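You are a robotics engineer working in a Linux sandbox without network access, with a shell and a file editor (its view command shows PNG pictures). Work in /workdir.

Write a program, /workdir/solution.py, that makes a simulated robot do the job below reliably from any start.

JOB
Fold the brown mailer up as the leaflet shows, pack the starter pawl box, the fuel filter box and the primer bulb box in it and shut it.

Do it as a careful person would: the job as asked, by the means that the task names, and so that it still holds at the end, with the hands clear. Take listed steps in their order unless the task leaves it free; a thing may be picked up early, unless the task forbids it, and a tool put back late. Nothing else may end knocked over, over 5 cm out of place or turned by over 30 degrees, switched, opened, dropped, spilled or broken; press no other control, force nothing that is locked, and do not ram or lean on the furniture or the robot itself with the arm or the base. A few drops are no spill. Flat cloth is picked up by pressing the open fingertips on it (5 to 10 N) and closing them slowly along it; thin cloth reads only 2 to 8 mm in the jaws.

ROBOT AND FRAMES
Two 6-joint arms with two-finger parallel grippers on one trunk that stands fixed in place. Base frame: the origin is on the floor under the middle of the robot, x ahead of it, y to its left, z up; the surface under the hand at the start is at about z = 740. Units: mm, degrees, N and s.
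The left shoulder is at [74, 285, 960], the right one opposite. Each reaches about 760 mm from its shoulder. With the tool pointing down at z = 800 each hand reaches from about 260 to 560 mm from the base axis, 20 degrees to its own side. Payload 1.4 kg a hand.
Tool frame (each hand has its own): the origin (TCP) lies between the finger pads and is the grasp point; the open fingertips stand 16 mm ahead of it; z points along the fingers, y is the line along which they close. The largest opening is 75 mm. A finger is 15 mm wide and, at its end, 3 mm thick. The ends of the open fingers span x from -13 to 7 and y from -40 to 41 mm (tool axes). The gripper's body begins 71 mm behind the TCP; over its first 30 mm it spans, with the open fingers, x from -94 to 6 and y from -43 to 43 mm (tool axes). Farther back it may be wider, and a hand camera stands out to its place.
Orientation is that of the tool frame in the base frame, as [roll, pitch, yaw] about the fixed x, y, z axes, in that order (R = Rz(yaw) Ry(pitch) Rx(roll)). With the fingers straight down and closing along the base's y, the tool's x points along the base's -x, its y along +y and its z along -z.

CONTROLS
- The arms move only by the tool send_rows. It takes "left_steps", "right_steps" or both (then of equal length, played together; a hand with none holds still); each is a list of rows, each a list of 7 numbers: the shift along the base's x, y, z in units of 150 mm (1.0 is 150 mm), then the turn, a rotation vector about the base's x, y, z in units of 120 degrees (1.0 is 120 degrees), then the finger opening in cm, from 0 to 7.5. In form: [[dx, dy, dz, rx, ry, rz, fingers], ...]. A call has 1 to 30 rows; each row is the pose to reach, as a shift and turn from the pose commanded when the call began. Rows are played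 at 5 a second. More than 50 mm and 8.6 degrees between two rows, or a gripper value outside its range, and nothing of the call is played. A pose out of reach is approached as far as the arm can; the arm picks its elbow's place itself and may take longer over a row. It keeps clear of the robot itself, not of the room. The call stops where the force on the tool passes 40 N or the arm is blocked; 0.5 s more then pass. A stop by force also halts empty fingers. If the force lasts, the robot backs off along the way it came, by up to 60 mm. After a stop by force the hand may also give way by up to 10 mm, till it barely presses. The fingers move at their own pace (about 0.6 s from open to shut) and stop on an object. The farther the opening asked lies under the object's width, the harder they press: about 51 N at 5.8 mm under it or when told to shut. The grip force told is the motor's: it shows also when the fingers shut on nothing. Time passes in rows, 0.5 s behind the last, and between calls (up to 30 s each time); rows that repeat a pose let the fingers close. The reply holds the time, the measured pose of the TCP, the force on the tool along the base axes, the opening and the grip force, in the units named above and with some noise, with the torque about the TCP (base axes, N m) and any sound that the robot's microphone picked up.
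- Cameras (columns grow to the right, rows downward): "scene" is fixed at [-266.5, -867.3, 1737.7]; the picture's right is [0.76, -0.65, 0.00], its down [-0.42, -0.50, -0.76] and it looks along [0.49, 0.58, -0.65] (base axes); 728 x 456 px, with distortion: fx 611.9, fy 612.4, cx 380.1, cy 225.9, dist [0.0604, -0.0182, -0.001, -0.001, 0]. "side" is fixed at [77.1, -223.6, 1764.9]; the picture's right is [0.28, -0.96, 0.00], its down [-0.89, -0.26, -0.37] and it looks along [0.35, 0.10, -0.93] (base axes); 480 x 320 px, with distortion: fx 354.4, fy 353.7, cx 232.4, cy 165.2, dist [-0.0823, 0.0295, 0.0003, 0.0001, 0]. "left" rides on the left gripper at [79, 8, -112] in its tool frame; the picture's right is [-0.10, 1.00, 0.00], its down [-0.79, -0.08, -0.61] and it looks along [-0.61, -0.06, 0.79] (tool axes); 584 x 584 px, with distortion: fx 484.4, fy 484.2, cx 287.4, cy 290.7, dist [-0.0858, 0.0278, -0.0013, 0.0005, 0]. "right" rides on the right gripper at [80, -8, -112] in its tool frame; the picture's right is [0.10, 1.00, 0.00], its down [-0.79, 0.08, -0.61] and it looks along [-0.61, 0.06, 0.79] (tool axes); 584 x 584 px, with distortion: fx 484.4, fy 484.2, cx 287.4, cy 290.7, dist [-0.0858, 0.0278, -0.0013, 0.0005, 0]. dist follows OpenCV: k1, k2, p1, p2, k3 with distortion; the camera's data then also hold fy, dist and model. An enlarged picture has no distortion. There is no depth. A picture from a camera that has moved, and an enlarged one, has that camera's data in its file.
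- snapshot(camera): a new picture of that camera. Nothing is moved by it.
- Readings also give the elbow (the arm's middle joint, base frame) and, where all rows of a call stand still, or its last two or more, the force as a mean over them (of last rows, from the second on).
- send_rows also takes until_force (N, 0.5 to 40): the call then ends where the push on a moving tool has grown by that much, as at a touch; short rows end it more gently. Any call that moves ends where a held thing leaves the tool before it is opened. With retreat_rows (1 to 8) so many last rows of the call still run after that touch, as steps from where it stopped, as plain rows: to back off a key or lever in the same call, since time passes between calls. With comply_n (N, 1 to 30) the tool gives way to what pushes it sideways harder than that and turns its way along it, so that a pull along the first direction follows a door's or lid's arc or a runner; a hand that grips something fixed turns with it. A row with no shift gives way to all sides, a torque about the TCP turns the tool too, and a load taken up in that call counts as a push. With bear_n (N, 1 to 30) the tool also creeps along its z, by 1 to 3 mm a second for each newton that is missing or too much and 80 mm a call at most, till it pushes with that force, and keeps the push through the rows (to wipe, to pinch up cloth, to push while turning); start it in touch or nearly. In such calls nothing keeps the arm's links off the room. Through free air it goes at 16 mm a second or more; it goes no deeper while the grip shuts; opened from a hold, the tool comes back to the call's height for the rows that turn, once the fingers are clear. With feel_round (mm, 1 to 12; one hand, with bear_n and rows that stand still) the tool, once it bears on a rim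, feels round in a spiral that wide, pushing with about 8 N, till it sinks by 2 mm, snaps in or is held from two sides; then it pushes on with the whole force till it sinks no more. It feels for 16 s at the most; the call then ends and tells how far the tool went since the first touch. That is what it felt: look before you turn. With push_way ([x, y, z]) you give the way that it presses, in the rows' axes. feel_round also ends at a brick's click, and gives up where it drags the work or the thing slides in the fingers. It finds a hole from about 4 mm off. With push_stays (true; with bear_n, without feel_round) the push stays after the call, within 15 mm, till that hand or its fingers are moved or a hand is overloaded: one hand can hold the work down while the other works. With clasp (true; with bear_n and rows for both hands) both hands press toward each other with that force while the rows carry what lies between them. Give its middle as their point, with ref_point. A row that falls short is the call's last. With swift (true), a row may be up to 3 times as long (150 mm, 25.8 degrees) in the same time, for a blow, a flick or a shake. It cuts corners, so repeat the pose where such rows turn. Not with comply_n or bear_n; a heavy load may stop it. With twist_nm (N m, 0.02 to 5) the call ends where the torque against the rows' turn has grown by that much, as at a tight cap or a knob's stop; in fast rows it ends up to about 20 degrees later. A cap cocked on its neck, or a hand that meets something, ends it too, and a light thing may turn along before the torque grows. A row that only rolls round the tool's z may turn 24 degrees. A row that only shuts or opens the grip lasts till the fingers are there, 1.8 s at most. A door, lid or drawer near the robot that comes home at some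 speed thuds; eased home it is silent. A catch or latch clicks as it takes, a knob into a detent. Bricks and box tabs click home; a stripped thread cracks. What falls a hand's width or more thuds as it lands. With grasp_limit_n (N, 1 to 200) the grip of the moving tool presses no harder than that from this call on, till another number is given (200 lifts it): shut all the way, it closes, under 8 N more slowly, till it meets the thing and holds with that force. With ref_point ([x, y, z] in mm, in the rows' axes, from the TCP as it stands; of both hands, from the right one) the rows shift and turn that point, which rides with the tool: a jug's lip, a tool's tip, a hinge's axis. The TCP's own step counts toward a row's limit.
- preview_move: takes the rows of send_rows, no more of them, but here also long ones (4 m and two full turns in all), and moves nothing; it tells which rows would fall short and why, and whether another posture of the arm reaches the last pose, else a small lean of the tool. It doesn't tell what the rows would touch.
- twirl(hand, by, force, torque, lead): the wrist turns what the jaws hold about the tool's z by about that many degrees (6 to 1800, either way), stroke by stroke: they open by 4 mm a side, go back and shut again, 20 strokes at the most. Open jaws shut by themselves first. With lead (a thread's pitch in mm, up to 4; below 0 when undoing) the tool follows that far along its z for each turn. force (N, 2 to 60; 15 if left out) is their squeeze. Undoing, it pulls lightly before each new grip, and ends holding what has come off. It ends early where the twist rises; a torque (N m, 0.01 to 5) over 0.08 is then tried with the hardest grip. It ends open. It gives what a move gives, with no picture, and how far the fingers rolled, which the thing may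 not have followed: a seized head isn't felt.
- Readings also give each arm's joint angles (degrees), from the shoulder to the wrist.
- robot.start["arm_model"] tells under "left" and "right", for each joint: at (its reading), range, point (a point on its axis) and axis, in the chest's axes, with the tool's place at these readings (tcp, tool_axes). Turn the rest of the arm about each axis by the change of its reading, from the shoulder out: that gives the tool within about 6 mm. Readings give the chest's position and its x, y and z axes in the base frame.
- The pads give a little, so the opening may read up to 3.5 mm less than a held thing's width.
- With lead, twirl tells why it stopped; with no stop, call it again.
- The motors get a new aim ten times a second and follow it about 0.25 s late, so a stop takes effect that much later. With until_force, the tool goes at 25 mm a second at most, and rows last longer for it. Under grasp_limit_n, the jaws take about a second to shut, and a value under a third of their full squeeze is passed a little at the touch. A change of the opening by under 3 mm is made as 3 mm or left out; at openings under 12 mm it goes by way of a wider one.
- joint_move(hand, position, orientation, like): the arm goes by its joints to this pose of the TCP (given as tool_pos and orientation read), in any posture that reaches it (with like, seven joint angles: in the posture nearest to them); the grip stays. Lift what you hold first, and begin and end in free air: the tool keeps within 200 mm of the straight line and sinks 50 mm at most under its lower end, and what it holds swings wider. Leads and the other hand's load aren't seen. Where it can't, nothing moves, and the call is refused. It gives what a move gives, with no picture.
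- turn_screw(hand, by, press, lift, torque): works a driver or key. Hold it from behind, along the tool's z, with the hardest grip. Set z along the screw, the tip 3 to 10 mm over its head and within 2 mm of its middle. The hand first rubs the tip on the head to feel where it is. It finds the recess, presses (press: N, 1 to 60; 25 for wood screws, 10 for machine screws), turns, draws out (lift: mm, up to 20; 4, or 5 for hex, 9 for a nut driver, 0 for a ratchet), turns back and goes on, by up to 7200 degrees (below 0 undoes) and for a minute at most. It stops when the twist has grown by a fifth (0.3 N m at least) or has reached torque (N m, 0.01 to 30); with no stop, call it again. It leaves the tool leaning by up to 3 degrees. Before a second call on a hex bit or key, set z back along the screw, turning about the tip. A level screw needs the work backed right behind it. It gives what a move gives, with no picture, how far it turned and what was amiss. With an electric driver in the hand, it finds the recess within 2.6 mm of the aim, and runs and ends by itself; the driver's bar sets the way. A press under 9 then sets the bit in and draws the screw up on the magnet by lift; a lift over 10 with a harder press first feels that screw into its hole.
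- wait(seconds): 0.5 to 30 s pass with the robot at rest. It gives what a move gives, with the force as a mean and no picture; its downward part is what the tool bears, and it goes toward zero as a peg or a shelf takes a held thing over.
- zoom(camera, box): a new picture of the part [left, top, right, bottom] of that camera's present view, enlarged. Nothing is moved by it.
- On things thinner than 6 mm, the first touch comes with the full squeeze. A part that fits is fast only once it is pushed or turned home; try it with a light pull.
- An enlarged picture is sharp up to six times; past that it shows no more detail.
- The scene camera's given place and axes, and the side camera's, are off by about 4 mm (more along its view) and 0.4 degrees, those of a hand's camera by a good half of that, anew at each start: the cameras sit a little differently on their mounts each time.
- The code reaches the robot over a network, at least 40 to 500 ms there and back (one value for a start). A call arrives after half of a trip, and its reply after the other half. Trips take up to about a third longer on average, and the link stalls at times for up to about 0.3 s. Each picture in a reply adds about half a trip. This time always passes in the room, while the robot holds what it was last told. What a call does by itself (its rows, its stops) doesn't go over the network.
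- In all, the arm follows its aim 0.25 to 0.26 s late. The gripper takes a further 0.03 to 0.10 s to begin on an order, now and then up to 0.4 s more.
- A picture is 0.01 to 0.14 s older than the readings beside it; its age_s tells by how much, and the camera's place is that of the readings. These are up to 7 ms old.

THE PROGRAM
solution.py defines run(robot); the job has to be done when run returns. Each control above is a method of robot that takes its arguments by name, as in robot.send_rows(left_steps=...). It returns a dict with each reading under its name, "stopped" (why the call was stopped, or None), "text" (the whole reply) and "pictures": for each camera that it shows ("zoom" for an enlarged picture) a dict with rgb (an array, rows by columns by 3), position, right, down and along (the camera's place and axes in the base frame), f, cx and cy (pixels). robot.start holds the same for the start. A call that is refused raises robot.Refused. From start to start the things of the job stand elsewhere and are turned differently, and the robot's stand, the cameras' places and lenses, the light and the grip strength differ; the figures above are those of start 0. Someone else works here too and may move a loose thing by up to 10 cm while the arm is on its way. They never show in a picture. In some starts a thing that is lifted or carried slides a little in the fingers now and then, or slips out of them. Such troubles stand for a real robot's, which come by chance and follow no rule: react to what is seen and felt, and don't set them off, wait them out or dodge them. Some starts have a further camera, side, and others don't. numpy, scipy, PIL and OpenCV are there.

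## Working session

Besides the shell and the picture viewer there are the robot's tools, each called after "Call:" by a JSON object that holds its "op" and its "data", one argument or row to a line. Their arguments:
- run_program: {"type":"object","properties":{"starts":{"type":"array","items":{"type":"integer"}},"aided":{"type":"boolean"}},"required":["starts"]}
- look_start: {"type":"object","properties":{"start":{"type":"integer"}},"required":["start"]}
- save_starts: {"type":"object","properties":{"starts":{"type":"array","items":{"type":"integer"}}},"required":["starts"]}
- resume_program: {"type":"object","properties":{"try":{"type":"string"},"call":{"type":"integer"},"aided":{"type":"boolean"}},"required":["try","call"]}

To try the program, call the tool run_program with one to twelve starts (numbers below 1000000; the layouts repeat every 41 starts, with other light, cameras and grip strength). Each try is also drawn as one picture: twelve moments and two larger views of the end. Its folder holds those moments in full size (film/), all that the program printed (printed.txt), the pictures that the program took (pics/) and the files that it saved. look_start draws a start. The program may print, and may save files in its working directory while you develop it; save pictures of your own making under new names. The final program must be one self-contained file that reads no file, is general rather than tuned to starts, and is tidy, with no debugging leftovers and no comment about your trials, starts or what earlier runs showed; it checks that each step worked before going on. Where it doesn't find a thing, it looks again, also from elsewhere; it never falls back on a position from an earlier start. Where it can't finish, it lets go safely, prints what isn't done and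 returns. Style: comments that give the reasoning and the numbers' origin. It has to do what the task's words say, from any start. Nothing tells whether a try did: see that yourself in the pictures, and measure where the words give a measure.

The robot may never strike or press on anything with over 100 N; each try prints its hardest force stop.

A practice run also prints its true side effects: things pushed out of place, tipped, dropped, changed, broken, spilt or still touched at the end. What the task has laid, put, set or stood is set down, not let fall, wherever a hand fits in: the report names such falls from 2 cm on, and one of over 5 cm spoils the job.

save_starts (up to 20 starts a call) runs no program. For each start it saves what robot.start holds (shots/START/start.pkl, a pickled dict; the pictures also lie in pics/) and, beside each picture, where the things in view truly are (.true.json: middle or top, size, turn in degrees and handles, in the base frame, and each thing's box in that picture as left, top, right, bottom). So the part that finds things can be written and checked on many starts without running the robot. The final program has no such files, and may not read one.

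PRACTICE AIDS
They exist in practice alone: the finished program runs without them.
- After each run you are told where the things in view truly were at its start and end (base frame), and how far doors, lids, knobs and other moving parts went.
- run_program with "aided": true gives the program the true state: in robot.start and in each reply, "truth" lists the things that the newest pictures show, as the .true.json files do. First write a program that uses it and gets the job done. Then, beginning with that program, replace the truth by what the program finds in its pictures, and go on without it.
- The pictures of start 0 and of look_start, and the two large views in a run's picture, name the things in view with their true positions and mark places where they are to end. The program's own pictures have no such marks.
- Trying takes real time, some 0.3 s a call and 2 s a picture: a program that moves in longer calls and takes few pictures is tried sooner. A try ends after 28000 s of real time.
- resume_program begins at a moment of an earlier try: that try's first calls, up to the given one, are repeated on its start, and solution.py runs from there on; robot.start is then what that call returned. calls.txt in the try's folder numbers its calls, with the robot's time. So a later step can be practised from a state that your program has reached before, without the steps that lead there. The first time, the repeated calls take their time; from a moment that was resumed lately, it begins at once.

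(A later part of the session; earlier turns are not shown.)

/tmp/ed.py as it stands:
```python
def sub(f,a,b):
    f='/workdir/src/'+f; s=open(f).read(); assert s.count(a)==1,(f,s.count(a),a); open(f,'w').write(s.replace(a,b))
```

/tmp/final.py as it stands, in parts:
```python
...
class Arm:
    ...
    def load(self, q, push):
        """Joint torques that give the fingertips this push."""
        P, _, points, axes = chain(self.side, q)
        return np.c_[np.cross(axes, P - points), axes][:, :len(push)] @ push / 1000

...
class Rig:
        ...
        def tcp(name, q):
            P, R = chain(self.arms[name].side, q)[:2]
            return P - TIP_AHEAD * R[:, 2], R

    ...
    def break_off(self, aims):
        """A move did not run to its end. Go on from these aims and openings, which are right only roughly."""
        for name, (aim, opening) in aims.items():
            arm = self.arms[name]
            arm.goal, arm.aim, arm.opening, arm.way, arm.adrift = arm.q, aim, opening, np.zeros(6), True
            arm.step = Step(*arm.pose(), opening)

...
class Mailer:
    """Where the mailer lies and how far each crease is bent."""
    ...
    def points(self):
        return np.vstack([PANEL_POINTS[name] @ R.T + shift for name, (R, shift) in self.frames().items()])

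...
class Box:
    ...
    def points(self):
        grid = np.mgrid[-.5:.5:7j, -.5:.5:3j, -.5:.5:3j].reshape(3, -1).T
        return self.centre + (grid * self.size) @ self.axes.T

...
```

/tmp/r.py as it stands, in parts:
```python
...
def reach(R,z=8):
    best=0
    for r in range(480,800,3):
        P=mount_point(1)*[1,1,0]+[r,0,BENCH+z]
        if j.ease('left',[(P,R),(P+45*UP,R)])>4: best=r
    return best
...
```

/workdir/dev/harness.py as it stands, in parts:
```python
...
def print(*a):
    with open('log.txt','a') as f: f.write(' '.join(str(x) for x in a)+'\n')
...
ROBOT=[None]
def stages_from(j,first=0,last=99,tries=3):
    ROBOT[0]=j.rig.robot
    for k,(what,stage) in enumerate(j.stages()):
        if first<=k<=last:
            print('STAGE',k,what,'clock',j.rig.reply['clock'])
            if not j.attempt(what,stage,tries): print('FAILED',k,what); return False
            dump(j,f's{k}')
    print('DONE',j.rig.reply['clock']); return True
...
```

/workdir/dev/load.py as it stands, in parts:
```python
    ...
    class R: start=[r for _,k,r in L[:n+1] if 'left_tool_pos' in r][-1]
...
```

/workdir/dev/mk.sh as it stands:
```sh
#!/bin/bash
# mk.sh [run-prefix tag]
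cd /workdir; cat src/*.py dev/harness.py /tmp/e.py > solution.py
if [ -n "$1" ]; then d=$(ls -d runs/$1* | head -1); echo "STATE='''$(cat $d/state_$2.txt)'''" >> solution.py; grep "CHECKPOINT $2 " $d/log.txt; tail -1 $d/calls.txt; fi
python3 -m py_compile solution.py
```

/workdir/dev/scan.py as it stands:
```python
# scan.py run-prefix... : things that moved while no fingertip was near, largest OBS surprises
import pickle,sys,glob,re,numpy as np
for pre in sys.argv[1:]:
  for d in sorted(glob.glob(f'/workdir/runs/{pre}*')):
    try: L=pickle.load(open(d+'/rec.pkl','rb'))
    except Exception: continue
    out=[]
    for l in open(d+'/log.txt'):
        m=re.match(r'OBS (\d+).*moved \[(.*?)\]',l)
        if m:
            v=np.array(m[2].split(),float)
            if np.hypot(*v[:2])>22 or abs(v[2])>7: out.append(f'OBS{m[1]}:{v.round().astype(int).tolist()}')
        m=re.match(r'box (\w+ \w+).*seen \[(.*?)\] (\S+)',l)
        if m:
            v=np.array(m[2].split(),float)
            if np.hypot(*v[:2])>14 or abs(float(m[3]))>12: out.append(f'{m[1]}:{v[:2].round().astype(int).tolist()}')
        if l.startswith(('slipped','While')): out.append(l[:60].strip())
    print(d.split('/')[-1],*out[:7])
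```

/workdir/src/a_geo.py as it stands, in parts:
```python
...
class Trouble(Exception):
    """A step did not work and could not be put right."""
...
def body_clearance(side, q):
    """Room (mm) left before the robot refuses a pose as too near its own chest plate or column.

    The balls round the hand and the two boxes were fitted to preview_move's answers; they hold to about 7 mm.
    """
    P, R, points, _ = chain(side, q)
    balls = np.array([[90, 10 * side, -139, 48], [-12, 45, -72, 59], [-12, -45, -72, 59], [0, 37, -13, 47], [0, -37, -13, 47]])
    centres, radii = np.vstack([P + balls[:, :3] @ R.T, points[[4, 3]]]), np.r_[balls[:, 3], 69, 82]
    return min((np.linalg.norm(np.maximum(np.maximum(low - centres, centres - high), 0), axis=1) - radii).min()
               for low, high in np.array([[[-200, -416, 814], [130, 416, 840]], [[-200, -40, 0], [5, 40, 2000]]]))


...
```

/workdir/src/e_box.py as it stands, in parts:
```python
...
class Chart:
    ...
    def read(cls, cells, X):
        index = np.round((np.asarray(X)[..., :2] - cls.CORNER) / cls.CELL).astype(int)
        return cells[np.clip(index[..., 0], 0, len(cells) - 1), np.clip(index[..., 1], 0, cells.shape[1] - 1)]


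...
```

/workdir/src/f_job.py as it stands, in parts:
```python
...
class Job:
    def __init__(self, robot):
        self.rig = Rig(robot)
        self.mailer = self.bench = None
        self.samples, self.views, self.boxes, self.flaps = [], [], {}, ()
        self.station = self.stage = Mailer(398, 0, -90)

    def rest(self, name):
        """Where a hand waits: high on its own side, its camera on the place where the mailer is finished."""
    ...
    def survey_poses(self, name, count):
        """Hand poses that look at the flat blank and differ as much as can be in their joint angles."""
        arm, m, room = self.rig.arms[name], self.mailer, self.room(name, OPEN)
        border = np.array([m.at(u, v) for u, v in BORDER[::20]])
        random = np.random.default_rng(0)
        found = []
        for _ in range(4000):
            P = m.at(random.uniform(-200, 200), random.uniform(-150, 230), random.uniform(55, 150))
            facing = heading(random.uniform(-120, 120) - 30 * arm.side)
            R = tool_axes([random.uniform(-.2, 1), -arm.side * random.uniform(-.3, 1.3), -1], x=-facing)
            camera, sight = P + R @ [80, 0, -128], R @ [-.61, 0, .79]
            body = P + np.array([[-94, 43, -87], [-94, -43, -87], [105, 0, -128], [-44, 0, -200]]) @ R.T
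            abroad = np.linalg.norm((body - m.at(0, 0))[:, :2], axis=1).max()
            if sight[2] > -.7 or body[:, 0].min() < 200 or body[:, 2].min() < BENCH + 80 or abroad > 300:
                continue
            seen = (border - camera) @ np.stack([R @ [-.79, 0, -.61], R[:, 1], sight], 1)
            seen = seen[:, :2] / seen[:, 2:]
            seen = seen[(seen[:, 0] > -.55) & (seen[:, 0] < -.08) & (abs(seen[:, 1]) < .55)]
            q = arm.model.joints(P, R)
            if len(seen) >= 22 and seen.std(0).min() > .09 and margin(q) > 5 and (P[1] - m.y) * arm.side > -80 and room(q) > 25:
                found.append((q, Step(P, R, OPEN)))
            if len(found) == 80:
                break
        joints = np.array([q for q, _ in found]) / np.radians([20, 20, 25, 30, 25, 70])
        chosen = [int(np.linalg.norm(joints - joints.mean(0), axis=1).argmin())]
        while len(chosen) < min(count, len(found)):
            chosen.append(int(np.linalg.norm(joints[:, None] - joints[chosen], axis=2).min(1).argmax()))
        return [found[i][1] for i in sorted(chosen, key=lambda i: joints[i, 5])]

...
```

```bash
cd /workdir; python3 - <<'E'
import pickle,glob,re,collections
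C=collections.OrderedDict()
for d in sorted(glob.glob('runs/*/rec.pkl')):
    try: L=pickle.load(open(d,'rb'))
    except Exception: continue
    for i,(n,k,r) in enumerate(L):
        for l in r.get('text','').split('\n'):
            if 'out of reach' in l or 'short by' in l:
                C.setdefault(re.sub(r'[\d.]+(, \d+)*','N',re.sub('left|right','H',l)),[]).append((d[5:-8],i,l))
for k,v in C.items(): print(len(v),v[-1])
E
python3 dev/scan.py 093 2>/dev/null | cut -c1-200 | head -20; grep -n "While\|crack\|under\|down " runs/093_start20/log.txt | cut -c1-170 | head -60
```

```text
29 ('013_start19', 238, 'right hand out of reach, approached as far as the arm can: row 2 (row 2: joint 6 at its end (1 is at the shoulder); short by 5.0 mm and 7.0 degrees)')
2 ('013_start19', 202, "right hand out of reach, approached as far as the arm can: row 6 (row 6: the arm can't take that pose from this posture; short by 2.0 mm and 8.0 degrees)")
7 ('093_start28', 35, "left hand out of reach, approached as far as the arm can: row 1 (row 1: the arm would meet the robot's body; short by 28.0 mm and 2.0 degrees)")
4 ('088_start47', 584, 'right hand out of reach, approached as far as the arm can: row 2 (row 2: the arm would meet the other arm; short by 22.0 mm and 4.0 degrees)')
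104 ('094_start28', 247, "right hand would fall short: row 12, 13, 14, 15, 16, 17, 18, 19, 20, 21, 22, 23, 24, 25, 26, 27, 28, 29 (row 12: the arm would meet the robot's body; short by 8.0 mm and 0.0 degrees; no clear posture reaches the last pose from here)")
5 ('094_start28', 241, "right hand would fall short: row 26, 27, 28, 29 (row 26: the arm would meet the robot's body; short by 9.0 mm and 0.0 degrees; no clear posture reaches the last pose from here; it does with the tool turned by [-19.0, 18.0, -14.0] degrees about the base axes)")
3 ('094_start28', 60, "left hand would fall short: row 27, 28, 29 (row 27: the arm would meet the robot's body; short by 4.0 mm and 0.0 degrees; no clear posture reaches the last pose from here; it does with the tool turned by [0.0, 15.0, -1.0] degrees about the base axes)")
4 ('094_start28', 235, "right hand would fall short: row 26, 27, 28, 29 (row 26: the arm would meet the robot's body; short by 6.0 mm and 0.0 degrees; no clear posture reaches the last pose from here; it does with the tool turned by [3.0, 13.0, 8.0] degrees about the base axes)")
8 ('094_start28', 246, "right hand would fall short: row 25, 26, 27, 28, 29 (row 25: the arm would meet the robot's body; short by 4.0 mm and 0.0 degrees; no clear posture reaches the last pose from here; it does with the tool turned by [-10.0, 9.0, 6.0] degrees about the base axes)")
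4 ('094_start28', 223, 'right hand would fall short: row 1, 2, 3, 4, 5 (row 1: joint 4 at its end (1 is at the shoulder); short by 146.0 mm and 85.0 degrees; another posture of the arm reaches the last pose)')
1 ('094_start28', 196, 'right hand would fall short: row 1, 20, 21, 22, 23, 24, 25, 26 (row 1: joint 4 at its end (1 is at the shoulder); short by 29.0 mm and 65.0 degrees; no clear posture reaches the last pose from here)')
1 ('094_start28', 197, 'right hand would fall short: row 12, 13, 14, 15, 16, 17, 18, 19, 20 (row 12: the arm would meet the other arm; short by 10.0 mm and 0.0 degrees; no clear posture reaches the last pose from here)')
093_start20 While finding the mailer and the boxes: a move fell short. OBS131:[30, -42, -5]
093_start22 OBS113:[-13, -29, 16] OBS122:[-13, -11, 11]
093_start26 starter pawl:[76, 18] OBS97:[4, 2, 21] OBS106:[-9, 0, 13]
093_start28 While finding the mailer and the boxes: a move fell short. While finding the mailer and the boxes: a move fell short. While finding the mailer and the boxes: a move fell short.
8:While finding the mailer and the boxes: a move fell short.
39:down l [ 146.  -515.8    6.3] miss [ 3.7  2.8 -0.7] F[-0.7 -0.1 -3. ] o25 M[447, -167, 741] 172.0 t0 
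46:down l [ -37.2 -525.9    4.6] miss [ 5.   1.3 -2.5] F[-0.2  0.  -1.6] o33 M[447, -167, 741] 172.0 t0 
67:crack 5 3 r64.5 l [-25.5 -85.9   6.2] miss [ 2.5 -1.4 -2.2] F[ 0.1 13.3  1.7] o70 M[375, 14, 741] 170.0 t0 F=2.0
68:crack 10 9 r64.4 l [-25.2 -85.1  13.2] miss [ 2.8 -1.3 -0.7] F[ 0.1 13.1  2.2] o70 M[375, 14, 741] 170.0 t0 F=8.5
69:crack 15 13 r64.3 l [-25.4 -84.3  17.4] miss [ 2.6 -1.6 -1.9] F[ 0.1 13.3  1.8] o70 M[375, 14, 741] 170.0 t0 F=12.3
70:crack 20 14 r64.5 l [-25.1 -84.2  18.1] miss [ 2.9 -3.1 -6.5] F[ 0.2 13.6  1.9] o70 M[375, 14, 741] 170.0 t0 F=13.5
71:crack 25 16 r64.2 l [-25.1 -83.4  20.2] miss [ 2.9 -4.3 -9.4] F[ 0.4 13.9  1.6] o70 M[375, 14, 741] 170.0 t0 F=15.5
72:crack 30 18 r64.4 l [-24.9 -82.9  21.9] miss [  3.1  -6.3 -12.6] F[ 0.4 14.3  1.6] o70 M[375, 14, 741] 170.0 t0 F=17.3
73:crack 35 25 r64.3 l [-24.9 -80.1  29.3] miss [  3.1  -6.3 -10. ] F[ 0.2 14.9 -1.1] o70 M[375, 14, 741] 170.0 t0 F=24.4
74:crack 40 32 r64.3 l [-25.3 -76.5  36.1] miss [ 2.7 -6.  -7.5] F[ 0.2 14.6 -2.7] o70 M[375, 14, 741] 170.0 t0 F=31.0
76:down l [ -27.7 -134.6    2.9] miss [ 0.3 -0.1  0.9] F[-0.2  0.2 -0.7] o0 M[375, 14, 741] 170.0 t0 F=12.2
77:under l [ -26.9 -110.6    3. ] miss [ 1.1 -6.1 -0.4] F[-0.   5.2 -2.5] o0 M[375, 14, 741] 170.0 t0 F=13.1
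92:crack 5 5 r229.4 r [-48.4 250.1  21.2] miss [ 1.6  0.3 -1.7] F[ 0.1 -5.2  2.2] o70 M[368, 13, 741] 170.0 t0 F=68.3 B=2.7 L=2.9
93:crack 10 10 r229.3 r [-48.6 247.7  41.3] miss [ 1.4  0.4 -1.4] F[ 0.2 -5.4  1.3] o70 M[368, 13, 741] 170.0 t0 F=68.3 B=5.4 L=5.7 T=1.4
94:crack 15 15 r228.8 r [-48.4 243.1  60.6] miss [ 1.6  0.  -1.6] F[ 0.1 -5.4  1. ] o70 M[368, 13, 741] 170.0 t0 F=68.3 B=7.8 L=8.7 T=2.9
95:crack 20 20 r228.4 r [-48.1 237.   79.6] miss [ 1.9 -0.2 -1.8] F[ 0.1 -5.3  0.9] o70 M[368, 13, 741] 170.0 t0 F=68.3 B=10.1 L=11.9 T=4.3
96:crack 25 24 r227.7 r [-48.4 229.4  96.7] miss [ 1.6 -0.1 -3.1] F[ 0.1 -5.3  0.5] o70 M[368, 13, 741] 170.0 t0 F=68.3 B=12.8 L=14.3 T=5.5
97:crack 30 32 r211.7 r [-47.3 202.9 115.9] miss [  2.7 -17.5  -1.7] F[-0.5 -2.   1.1] o70 M[368, 13, 741] 170.0 t0 F=68.3 L=2.6
99:down r [-48.9 302.3   1.4] miss [ 1.1  1.8 -0.6] F[-0.4 -1.  -1.2] o0 M[368, 13, 741] 170.0 t0 F=68.2 L=2.6
100:under r [-50.2 280.6  -0.3] miss [-0.2 21.1 -2.1] F[ -0.6 -13.4  -6.3] o0 M[368, 14, 741] 171.0 t0 F=68.2 L=2.9
208:under r [210.2 -24.3   5.8] miss [ 4.9 -0.3 -2.2] F[-3.3  0.9 -2.4] o0 l [-70.4 -58.1  44.6] miss [-5.4 -0.7 -2.4] F[ 0.7 -0.2  0.6] o2 M[385, 2, 755] -90.0 t7 F=84.7
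209:down r [204.7 -25.5   8.6] miss [-0.6 -1.5  0.6] F[-2.6  0.5 -0.9] o0 l [-67.4 -58.   30.7] miss [-2.4 -0.7 -1.3] F[ -0.1  -0.1 -13.3] o2 M[385, 2, 742] -90.0 t0 F=90
238:under l [-210.   -21.5    5.6] miss [-4.7  2.5 -2.4] F[ 2.2  0.7 -1.9] o0 r [ 72.4 -62.   42.3] miss [ 7.4 -3.7 -4.7] F[-0.4 -0.   0.5] o2 M[381, -5, 753] -91.0 t3 F=
239:down l [-206.4  -22.6    8.2] miss [-1.1  1.4  0.2] F[ 2.6  0.3 -0.3] o0 r [ 70.3 -59.6  35.8] miss [ 5.3 -1.3  3.8] F[ -0.6   0.1 -15.9] o2 M[381, -4, 741] -91.0 t0 
```

```bash
cd /workdir; sed -n 100,116p runs/093_start20/log.txt | cut -c1-150; grep -n "stop" runs/092_start22/calls.txt runs/092_start26/calls.txt | head; cat dev/moves.py | head -20; sed -n 1,3p runs/092_start22/calls.txt
```

```text
under r [-50.2 280.6  -0.3] miss [-0.2 21.1 -2.1] F[ -0.6 -13.4  -6.3] o0 M[368, 14, 741] 171.0 t0 F=68.2 L=2.9
sweep 203 8 M200 lag 15.3 at 4 r [-51.1 279.3  12.3] miss [ -1.1  21.1 -12.5] F[-0.5 -8.  -0.3] o0 M[368, 14, 741] 171.0 t0 F=68.2 L=7.3
sweep 203 18 M693 lag -9.3 at 21 r [-48.7 246.7  67.8] miss [ 1.3 -4.4  8.4] F[ 0.3 -0.8  1.4] o0 M[368, 14, 741] 171.0 t0 F=68.2 B=10.9 L=15.7 T=3.3
sweep 203 30 M443 lag -5.4 at 32 r [-48.3 229.4 101.8] miss [ 1.7 -5.4  3.1] F[0.4 0.5 1.3] o0 M[368, 14, 741] 171.0 t0 F=68.2 B=18.6 L=18.0 T=3.9
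sweep 200 45 M306 lag -3.0 at 46 r [-47.5 199.1 141.3] miss [ 2.5 -2.4  1.9] F[-0.1 -0.8  0.3] o0 M[368, 14, 741] 171.0 t0 F=68.2 B=31.0 L=19.2 T=4.2
sweep 195 60 M228 lag 0.1 at 60 r [-48.6 157.9 166.8] miss [ 1.4 -0.5 -1.1] F[ 0.1 -1.  -0.4] o0 M[368, 14, 741] 171.0 t0 F=68.2 B=45.2 L=19.3 T=3.9
sweep 180 75 M231 lag 0.2 at 75 r [-49.1 108.1 174. ] miss [ 0.9  0.2 -0. ] F[ 0.1 -1.6 -0.8] o0 M[368, 14, 741] 171.0 t0 F=68.2 B=61.3 L=18.5 T=2.6
sweep 140 85 M238 lag -0.1 at 85 r [-49.1  73.7 141.2] miss [ 0.9 -0.   0.6] F[-0.1 -2.4 -1.1] o0 M[368, 14, 741] 171.0 t0 F=68.2 B=73.9 L=16.2 T=1.5
sweep 100 90 M235 lag -1.3 at 91 r [-49.3  60.2 104.8] miss [ 0.7 -1.3  3.3] F[-0.4 -2.8 -1. ] o0 M[368, 14, 741] 171.0 t0 F=68.2 B=82.4 L=13.4 T=1.5
sweep 70 95 M200 lag -0.4 at 95 r [-49.8  54.9  73. ] miss [ 0.2 -0.5  1.4] F[ 0.1 -2.5 -0.1] o0 M[368, 14, 741] 171.0 t0 F=68.2 B=89.6 L=9.6 T=1.5
sweep 48 100 M192 lag -3.8 at 104 r [-48.4  47.   62.5] miss [ 1.6 -6.1 12.9] F[-0.8 -1.2 -0.2] o0 M[368, 14, 741] 171.0 t0 F=68.2 B=96.7 L=7.5 T=1.5
sweep 48 112 M117 lag -0.3 at 112 r [-44.9  42.   49.9] miss [ 5.1 -1.1  2.1] F[ 0.2 -2.3 -1.3] o0 M[368, 14, 741] 171.0 t0 F=68.2 B=103.7 L=7.4 T=1.5
sweep 48 124 M109 lag 0.3 at 124 r [-46.8  35.9  41.4] miss [ 3.2  2.1 -2.6] F[-0.2 -3.6 -0.2] o0 M[368, 14, 741] 171.0 t0 F=68.2 B=113.2 L=3.6
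sweep 48 135 M115 lag 4.8 at 129 r [-46.7  31.4  40.4] miss [3.3 5.3 1.4] F[-0.  -5.8 -2.4] o0 M[368, 14, 741] 171.0 t0 F=68.2 B=119.4 L=-4.4
travel left 0.0 1 [ 38.1 225.5]
travel right 0.0 2 [22.4 95.2]
OBS 213 t0 [378.   15.5 171.4] moved [1.5 0.9 0.5] err [10.   1.5  0.4] fit 0.028 cpu 0.4 front 69/68 back 57/57 lid 1/2
# moves.py run-prefix first last : true places of mailer and boxes whenever they change
import pickle,sys,glob,numpy as np
d=sorted(glob.glob(f'/workdir/runs/{sys.argv[1]}*'))[0]; L=pickle.load(open(d+'/rec.pkl','rb')); last={}; a,b=int(sys.argv[2]),int(sys.argv[3]); hands=None
for i,(n,k,r) in enumerate(L):
    if 'left_tool_pos' in r: hands=(round(r['clock']),[round(x) for x in r['left_tool_pos']],round(r['left_opening']),[round(x) for x in r['right_tool_pos']],round(r['right_opening']))
    ch=[]
    for t in r.get('truth',[]):
        if t['name'] in('brown mailer','starter pawl box','fuel filter box','primer bulb box'):
            v=np.r_[t['centre'],t.get('yaw',0) or 0]
            if t['name'] not in last or abs(v-last[t['name']]).max()>2.5: ch.append(f"{t['name'].split()[1]} {v.round().astype(int).tolist()} t{t.get('tilt')}"); last[t['name']]=v
    heard=[l[:90] for l in r.get('text','').split('\n') if l.startswith('heard')]
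    if a<=i<=b and (ch or heard or r.get('stopped')): print(i,n,*hands,*ch,*heard,(r.get('stopped') or '')[:100])
1 1.9 s joint_move
2 3.9 s joint_move
3 5.2 s send_rows
```

```bash
cd /workdir; python3 - <<'E'
import glob,re
for f in sorted(glob.glob('runs/0[89]*/log.txt')):
    if f<'runs/088': continue
    L=open(f).read().split('\n'); out=[]
    for i,l in enumerate(L):
        if l.startswith('under') and i>2 and any(x.startswith('crack') for x in L[i-4:i]):
            c=[x for x in L[i-4:i] if x.startswith('crack')][-1].split()
            if float(c[3][1:])<120: continue
            m=re.search(r'miss \[\s*\S+\s+(\S+)',l); out.append(f"{c[1]}:{c[2]}{c[3]} m{m[1]} "+' '.join(x for x in l.split() if x[:2] in('B=','L=','T=')))
    if out: print(f[5:-8].replace('_start','/'),' | '.join(out),end=' ;; ')
E
```

```text
088/42 30:30r225.6 m17.1 L=4.3 ;; 088/44 30:30r219.7 m-2.6 B=1.1 L=11.2 T=0.7 ;; 088/46 30:30r225.2 m15.9 L=4.3 ;; 088/47 30:30r225.6 m18.1 L=3.6 ;; 088/48 30:30r222.1 m3.4 B=0.8 L=9.0 T=0.6 ;; 088/49 30:30r224.3 m16.7 L=4.3 ;; 088/50 30:33r209.5 m22. L=2.9 ;; 088/51 30:33r206.7 m22.1 L=2.4 ;; 088/53 30:34r202.3 m22.1 L=2.3 ;; 089/43 30:30r225.2 m15.9 L=3.9 T=1.0 ;; 089/46 30:29r225.8 m15.1 L=4.2 T=1.0 ;; 089/47 30:30r225.9 m1. B=1.4 L=8.7 T=1.1 ;; 089/48 30:30r224.8 m16.6 L=4.5 T=0.9 ;; 089/52 30:29r225.7 m16.1 L=4.3 T=0.9 ;; 089/54 30:29r224.9 m17.1 L=3.6 T=0.9 ;; 089/55 30:33r203.5 m21.7 L=2.2 ;; 089/56 30:33r207.4 m22. L=2.0 ;; 089/57 30:29r225.3 m16.1 L=4.2 T=1.0 ;; 089/58 30:30r225.3 m15.1 L=4.5 T=1.0 ;; 090/48 30:30r225.3 m15.9 L=4.4 T=1.0 ;; 090/52 30:29r225.7 m12.1 L=6.1 T=1.0 ;; 090/54 30:30r223.7 m9. L=6.2 T=1.0 ;; 090/56 30:30r225.9 m20.1 L=2.9 ;; 090/59 30:30r223.5 m10.3 L=5.9 T=0.9 ;; 090/60 30:32r207.0 m19. L=2.8 ;; 091/82 30:31r217.7 m20.9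 L=3.0 ;; 091/83 30:30r223.7 m7.9 L=6.7 T=1.0 ;; 091/84 30:32r209.9 m20.9 L=2.7 ;; 091/85 30:30r224.7 m18.6 L=3.5 ;; 091/86 30:30r221.2 m1.6 B=0.8 L=9.0 T=1.1 ;; 091/87 30:29r225.7 m16.3 L=4.2 T=1.0 ;; 091/88 30:31r224.7 m-0.3 B=1.3 L=9.7 T=1.2 ;; 091/89 30:29r225.2 m15.5 L=4.1 T=1.0 ;; 091/90 30:30r225.8 m17.7 L=4.3 T=0.9 ;; 091/91 30:30r224.7 m16.9 L=4.5 T=0.9 ;; 093/20 30:32r211.7 m21.1 L=2.9 ;; 093/22 30:30r224.5 m8.3 L=7.7 T=1.0 ;; 093/26 30:29r225.7 m13.1 L=5.2 T=1.0 ;; 
```

```bash
cd /workdir; python3 - <<'E'
import pickle,glob,numpy as np
np.set_printoptions(precision=0,suppress=True,linewidth=200)
L=pickle.load(open('runs/091_start86/rec.pkl','rb'))
for i in range(148,165):
    n,k,r=L[i]
    if 'left_ft_force' in r: print(i,n,{h[0]:len(v) for h,v in k.items() if 'steps' in h},np.array(r['left_tool_pos']),np.array(r['left_ft_force']),np.array(r['right_tool_pos']),np.array(r['right_ft_force']),(r.get('stopped') or '')[:40])
out=[]
for d in sorted(glob.glob('runs/09[013]_*/rec.pkl')):
    L=pickle.load(open(d,'rb'))
    F=[(round(float(np.linalg.norm(r[h+'_ft_force']))),i,h[0]) for i,(n,k,r) in enumerate(L) if 'left_ft_force' in r for h in('left','right')]
    print(d[5:-8],sorted(F)[::-1][:4],end='; ')
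E
```

```text
148 send_rows {'l': 4} [382.  49. 771.] [0. 0. 1.] [ 360. -216. 1036.] [-1.  1. -1.] 
150 send_rows {'l': 6} [381.  50. 759.] [ 2.  1. 20.] [ 360. -216. 1036.] [ 0.  0. -1.] 
151 send_rows {'r': 12} [381.  50. 759.] [ 2.  1. 20.] [ 401. -240.  799.] [-0.  0.  0.] 
152 send_rows {'r': 2} [381.  50. 759.] [ 1.  2. 20.] [ 400. -239.  768.] [ 1. -1.  1.] 
153 send_rows {'r': 1} [381.  50. 759.] [ 2.  1. 20.] [ 400. -240.  768.] [-2. -0.  1.] 
154 send_rows {'r': 1} [381.  50. 759.] [ 2.  2. 20.] [ 400. -240.  767.] [-2. -0.  1.] 
155 send_rows {'r': 8} [381.  50. 759.] [ 2.  1. 20.] [ 398. -223.  758.] [-2. -7.  4.] 
156 send_rows {'r': 4} [381.  50. 759.] [ 2.  1. 21.] [ 399. -222.  776.] [-0. -6. -2.] 
157 send_rows {'r': 3} [381.  50. 759.] [ 3.  1. 20.] [ 399. -220.  798.] [-1. -7. -1.] 
158 send_rows {'r': 3} [381.  50. 759.] [ 1.  1. 20.] [ 399. -215.  818.] [-3. -6. -1.] 
159 send_rows {'r': 3} [381.  50. 759.] [ 2.  1. 20.] [ 399. -209.  837.] [-0. -6. -1.] 
160 send_rows {'r': 3} [381.  50. 759.] [ 2.  2. 19.] [ 399. -201.  854.] [-2. -6.  0.] 
161 send_rows {'r': 3} [381.  50. 759.] [ 0.  1. 20.] [ 399. -190.  871.] [-2. -5. -1.] 
162 send_rows {'r': 8} [379.  49. 763.] [1. 0. 1.] [ 398. -186.  872.] [-0. -0.  0.] stopped in row 1 (left hand): the force 
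163 send_rows {'r': 8} [379.  50. 762.] [0. 1. 1.] [ 400. -196.  938.] [-3.  1. -2.] 
164 send_rows {'l': 8} [380.  69. 824.] [ 1. -2. -1.] [ 400. -196.  939.] [ 0.  0. -2.] 
090_start48 [(24, 129, 'r'), (23, 148, 'r'), (23, 146, 'r'), (23, 142, 'r')]; 090_start52 [(24, 125, 'l'), (23, 143, 'l'), (23, 137, 'l'), (23, 136, 'l')]; 090_start54 [(26, 334, 'r'), (25, 339, 'r'), (23, 131, 'r'), (21, 151, 'r')]; 090_start56 [(24, 134, 'l'), (24, 126, 'l'), (24, 123, 'l'), (24, 120, 'l')]; 090_start59 [(23, 189, 'l'), (22, 146, 'l'), (22, 135, 'r'), (22, 133, 'r')]; 090_start60 [(22, 150, 'l'), (22, 143, 'l'), (22, 137, 'l'), (22, 122, 'l')]; 091_start82 [(26, 142, 'r'), (26, 131, 'r'), (25, 156, 'r'), (25, 154, 'r')]; 091_start83 [(25, 129, 'r'), (25, 109, 'r'), (25, 108, 'r'), (25, 107, 'r')]; 091_start84 [(24, 149, 'r'), (24, 143, 'r'), (24, 132, 'r'), (24, 131, 'r')]; 091_start85 [(29, 146, 'l'), (25, 148, 'l'), (25, 147, 'l'), (25, 144, 'l')]; 091_start86 [(25, 133, 'r'), (25, 117, 'r'), (25, 114, 'r'), (24, 140, 'r')]; 091_start87 [(25, 138, 'r'), (25, 133, 'r'), (25, 132, 'r'), (25, 122, 'r')]; 091_start88 [(23, 350, 'r'), (23, 144, 'r'), (23, 142, 'r'), (23, 141, 'r')]; 091_start89 [(24, 153, 'r'), (23, 160, 'r'), (23, 158, 'r'), (23, 154, 'r')]; 091_start90 [(25, 132, 'l'), (25, 131, 'l'), (25, 124, 'l'), (25, 120, 'l')]; 091_start91 [(25, 122, 'l'), (25, 120, 'l'), (25, 118, 'l'), (25, 117, 'l')]; 093_start20 [(25, 163, 'r'), (25, 156, 'r'), (25, 152, 'r'), (25, 151, 'r')]; 093_start22 [(24, 156, 'r'), (24, 154, 'r'), (24, 140, 'r'), (24, 139, 'r')]; 093_start26 [(22, 366, 'l'), (22, 363, 'l'), (22, 123, 'r'), (22, 122, 'r')]; 093_start28 [(7, 22, 'l'), (5, 34, 'l'), (5, 31, 'l'), (4, 35, 'l')]; 
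```

```bash
cd /workdir; python3 - <<'E'
exec(open('/tmp/ed.py').read())
sub('a_geo.py','''    balls = np.array([[90, 10 * side, -139, 48], [-12, 45, -72, 59], [-12, -45, -72, 59], [0, 37, -13, 47], [0, -37, -13, 47]])
    centres, radii = np.vstack([P + balls[:, :3] @ R.T, points[[4, 3]]]), np.r_[balls[:, 3], 69, 82]
''','''    half = np.array([[-12, 45, -72, 59], [0, 37, -13, 47], [-89, 80, -87, 22]])
    balls = np.vstack([half, half * [1, -1, 1, 1], [90, 10 * side, -139, 48]])
    centres, radii = np.vstack([P + balls[:, :3] @ R.T, points[[4, 3, 2]]]), np.r_[balls[:, 3], 69, 82, 68]
''')
sub('a_geo.py','The balls round the hand and the two boxes','The balls round the hand, wrist and elbow and the two boxes')
sub('b_rig.py','''            if short := re.search(r"out of reach.*?row (\\d+)", self.reply["text"]):  # the call ended with this row
                self.break_off({name: aims[int(short[1]) - 1] for name, aims in played.items()})
                raise Trouble("a move fell short")
''','''            if short := re.search(r"(\\w+) hand out of reach.*?row (\\d+).*?short by ([\\d.]+) mm", self.reply["text"]):
                name, row, missing = short[1], int(short[2]), float(short[3])  # the call ended part of the way through this row
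                (a, _), (b, opening) = played[name][row - 1:row + 1]
                share = missing / max(missing, 1, np.linalg.norm(tcp(name, b)[0] - tcp(name, a)[0]))
                self.break_off({hand: aims[row] for hand, aims in played.items()} | {name: (b + share * (a - b), opening)})
                raise Trouble("a move fell short")
''')
sub('f_job.py','''        random = np.random.default_rng(0)
        found = []
''','''        random, found = self.random, []
''')
sub('f_job.py','''        self.station = self.stage = Mailer(398, 0, -90)
''','''        self.station = self.stage = Mailer(398, 0, -90)
        self.random = np.random.default_rng(0)
''')
E
python3 dev/final.py /tmp/final.py; grep -c "out of reach" /tmp/final.py; python3 - <<'E'
import re
for t in ["right hand out of reach, approached as far as the arm can: row 6 (row 6: the arm can't take that pose from this posture; short by 2.0 mm and 8.0 degrees)"]:
    print(re.search(r"(\w+) hand out of reach.*?row (\d+).*?short by ([\d.]+) mm",t).groups())
E
cat dev/xrange.py | head -30 | cut -c1-200
```

```text
undefined top self
/tmp/final.py 2263 lines; longest 140 over 150: 0
4
('right', '6', '2.0')
# xrange.py run tag first last : dry run with the mailer put elsewhere; reports soft-IK use and least body room
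import sys
exec(open('/workdir/dev/load.py').read())
np.set_printoptions(precision=1,suppress=True)
def trial(x,y,yaw,first,last,run='087_start45',tag='s1'):
    j=load_job(run,tag); j.mailer=Mailer(x,y,yaw,j.mailer.angles); j.station=Mailer(x,y,yaw); rig=j.rig; worst={}; cur=['']
    def play(rows,**o):
        for n,r in rows.items():
            a=rig.arms[n]; a.aim,a.opening=r[-1]; a.q=a.goal.copy(); a.gap=max(a.opening,9 if o.get('grasp_limit_n')==200 else 2)
        rig.heard.append('click'); return True
    rig.play=play; rig.wait=lambda s:None; rig.settle=lambda *a,**k:None; rig.miss=lambda n:np.zeros(3); rig.reply={'left_grip_force':0,'right_grip_force':0}
    Job.note=Rig.note=Job.log=lambda *a:None; j.observe=lambda *a,**k:j.mailer.angles
    oc=Arm.command
    def command(a,q,push):
        st=sys._getframe(2); names=[]
        while st: names.append(st.f_code.co_name); st=st.f_back
        fn=[n for n in names if n not in('move','lead','<listcomp>','travel','trial','<module>','park')][0]
        aim=q+a.load(q,push)*(1/STIFFNESS+a.model.flex)
        w=worst.setdefault(fn,[99,99]); w[0]=min(w[0],margin(aim)); w[1]=min(w[1],body_clearance(a.side,aim)); return oc(a,q,push)
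    Arm.command=command
    for n in HANDS: a=rig.arms[n]; s=j.rest(n); a.step=s; a.q=a.goal=a.aim=rig.solve(n,s.P,s.R)
    for k,(what,stage) in enumerate(j.stages()):
        if first<=k<=last and not 6<=k<=8:
            try: stage()
            except Trouble as t: worst[what]=str(t); break
    Arm.command=oc
    return {k:v if isinstance(v,str) else tuple(int(round(z)) for z in v) for k,v in worst.items() if isinstance(v,str) or v[0]<2 or v[1]<6}
if __name__=='__main__':
    for x in (365,380,395,410,425): print(x,trial(x,0,-90,2,11))
    for y,yaw in ((40,-90),(-40,-90),(0,-100),(0,-80)): print(y,yaw,trial(395,y,yaw,2,11))
```

```bash
cd /workdir; cat > /tmp/e.py <<'E'
def experiment(robot,j,g,m):
    ROBOT[0]=robot
    stages_from(j,0,11,4)
E
dev/mk.sh
```

```text
(no output)
```

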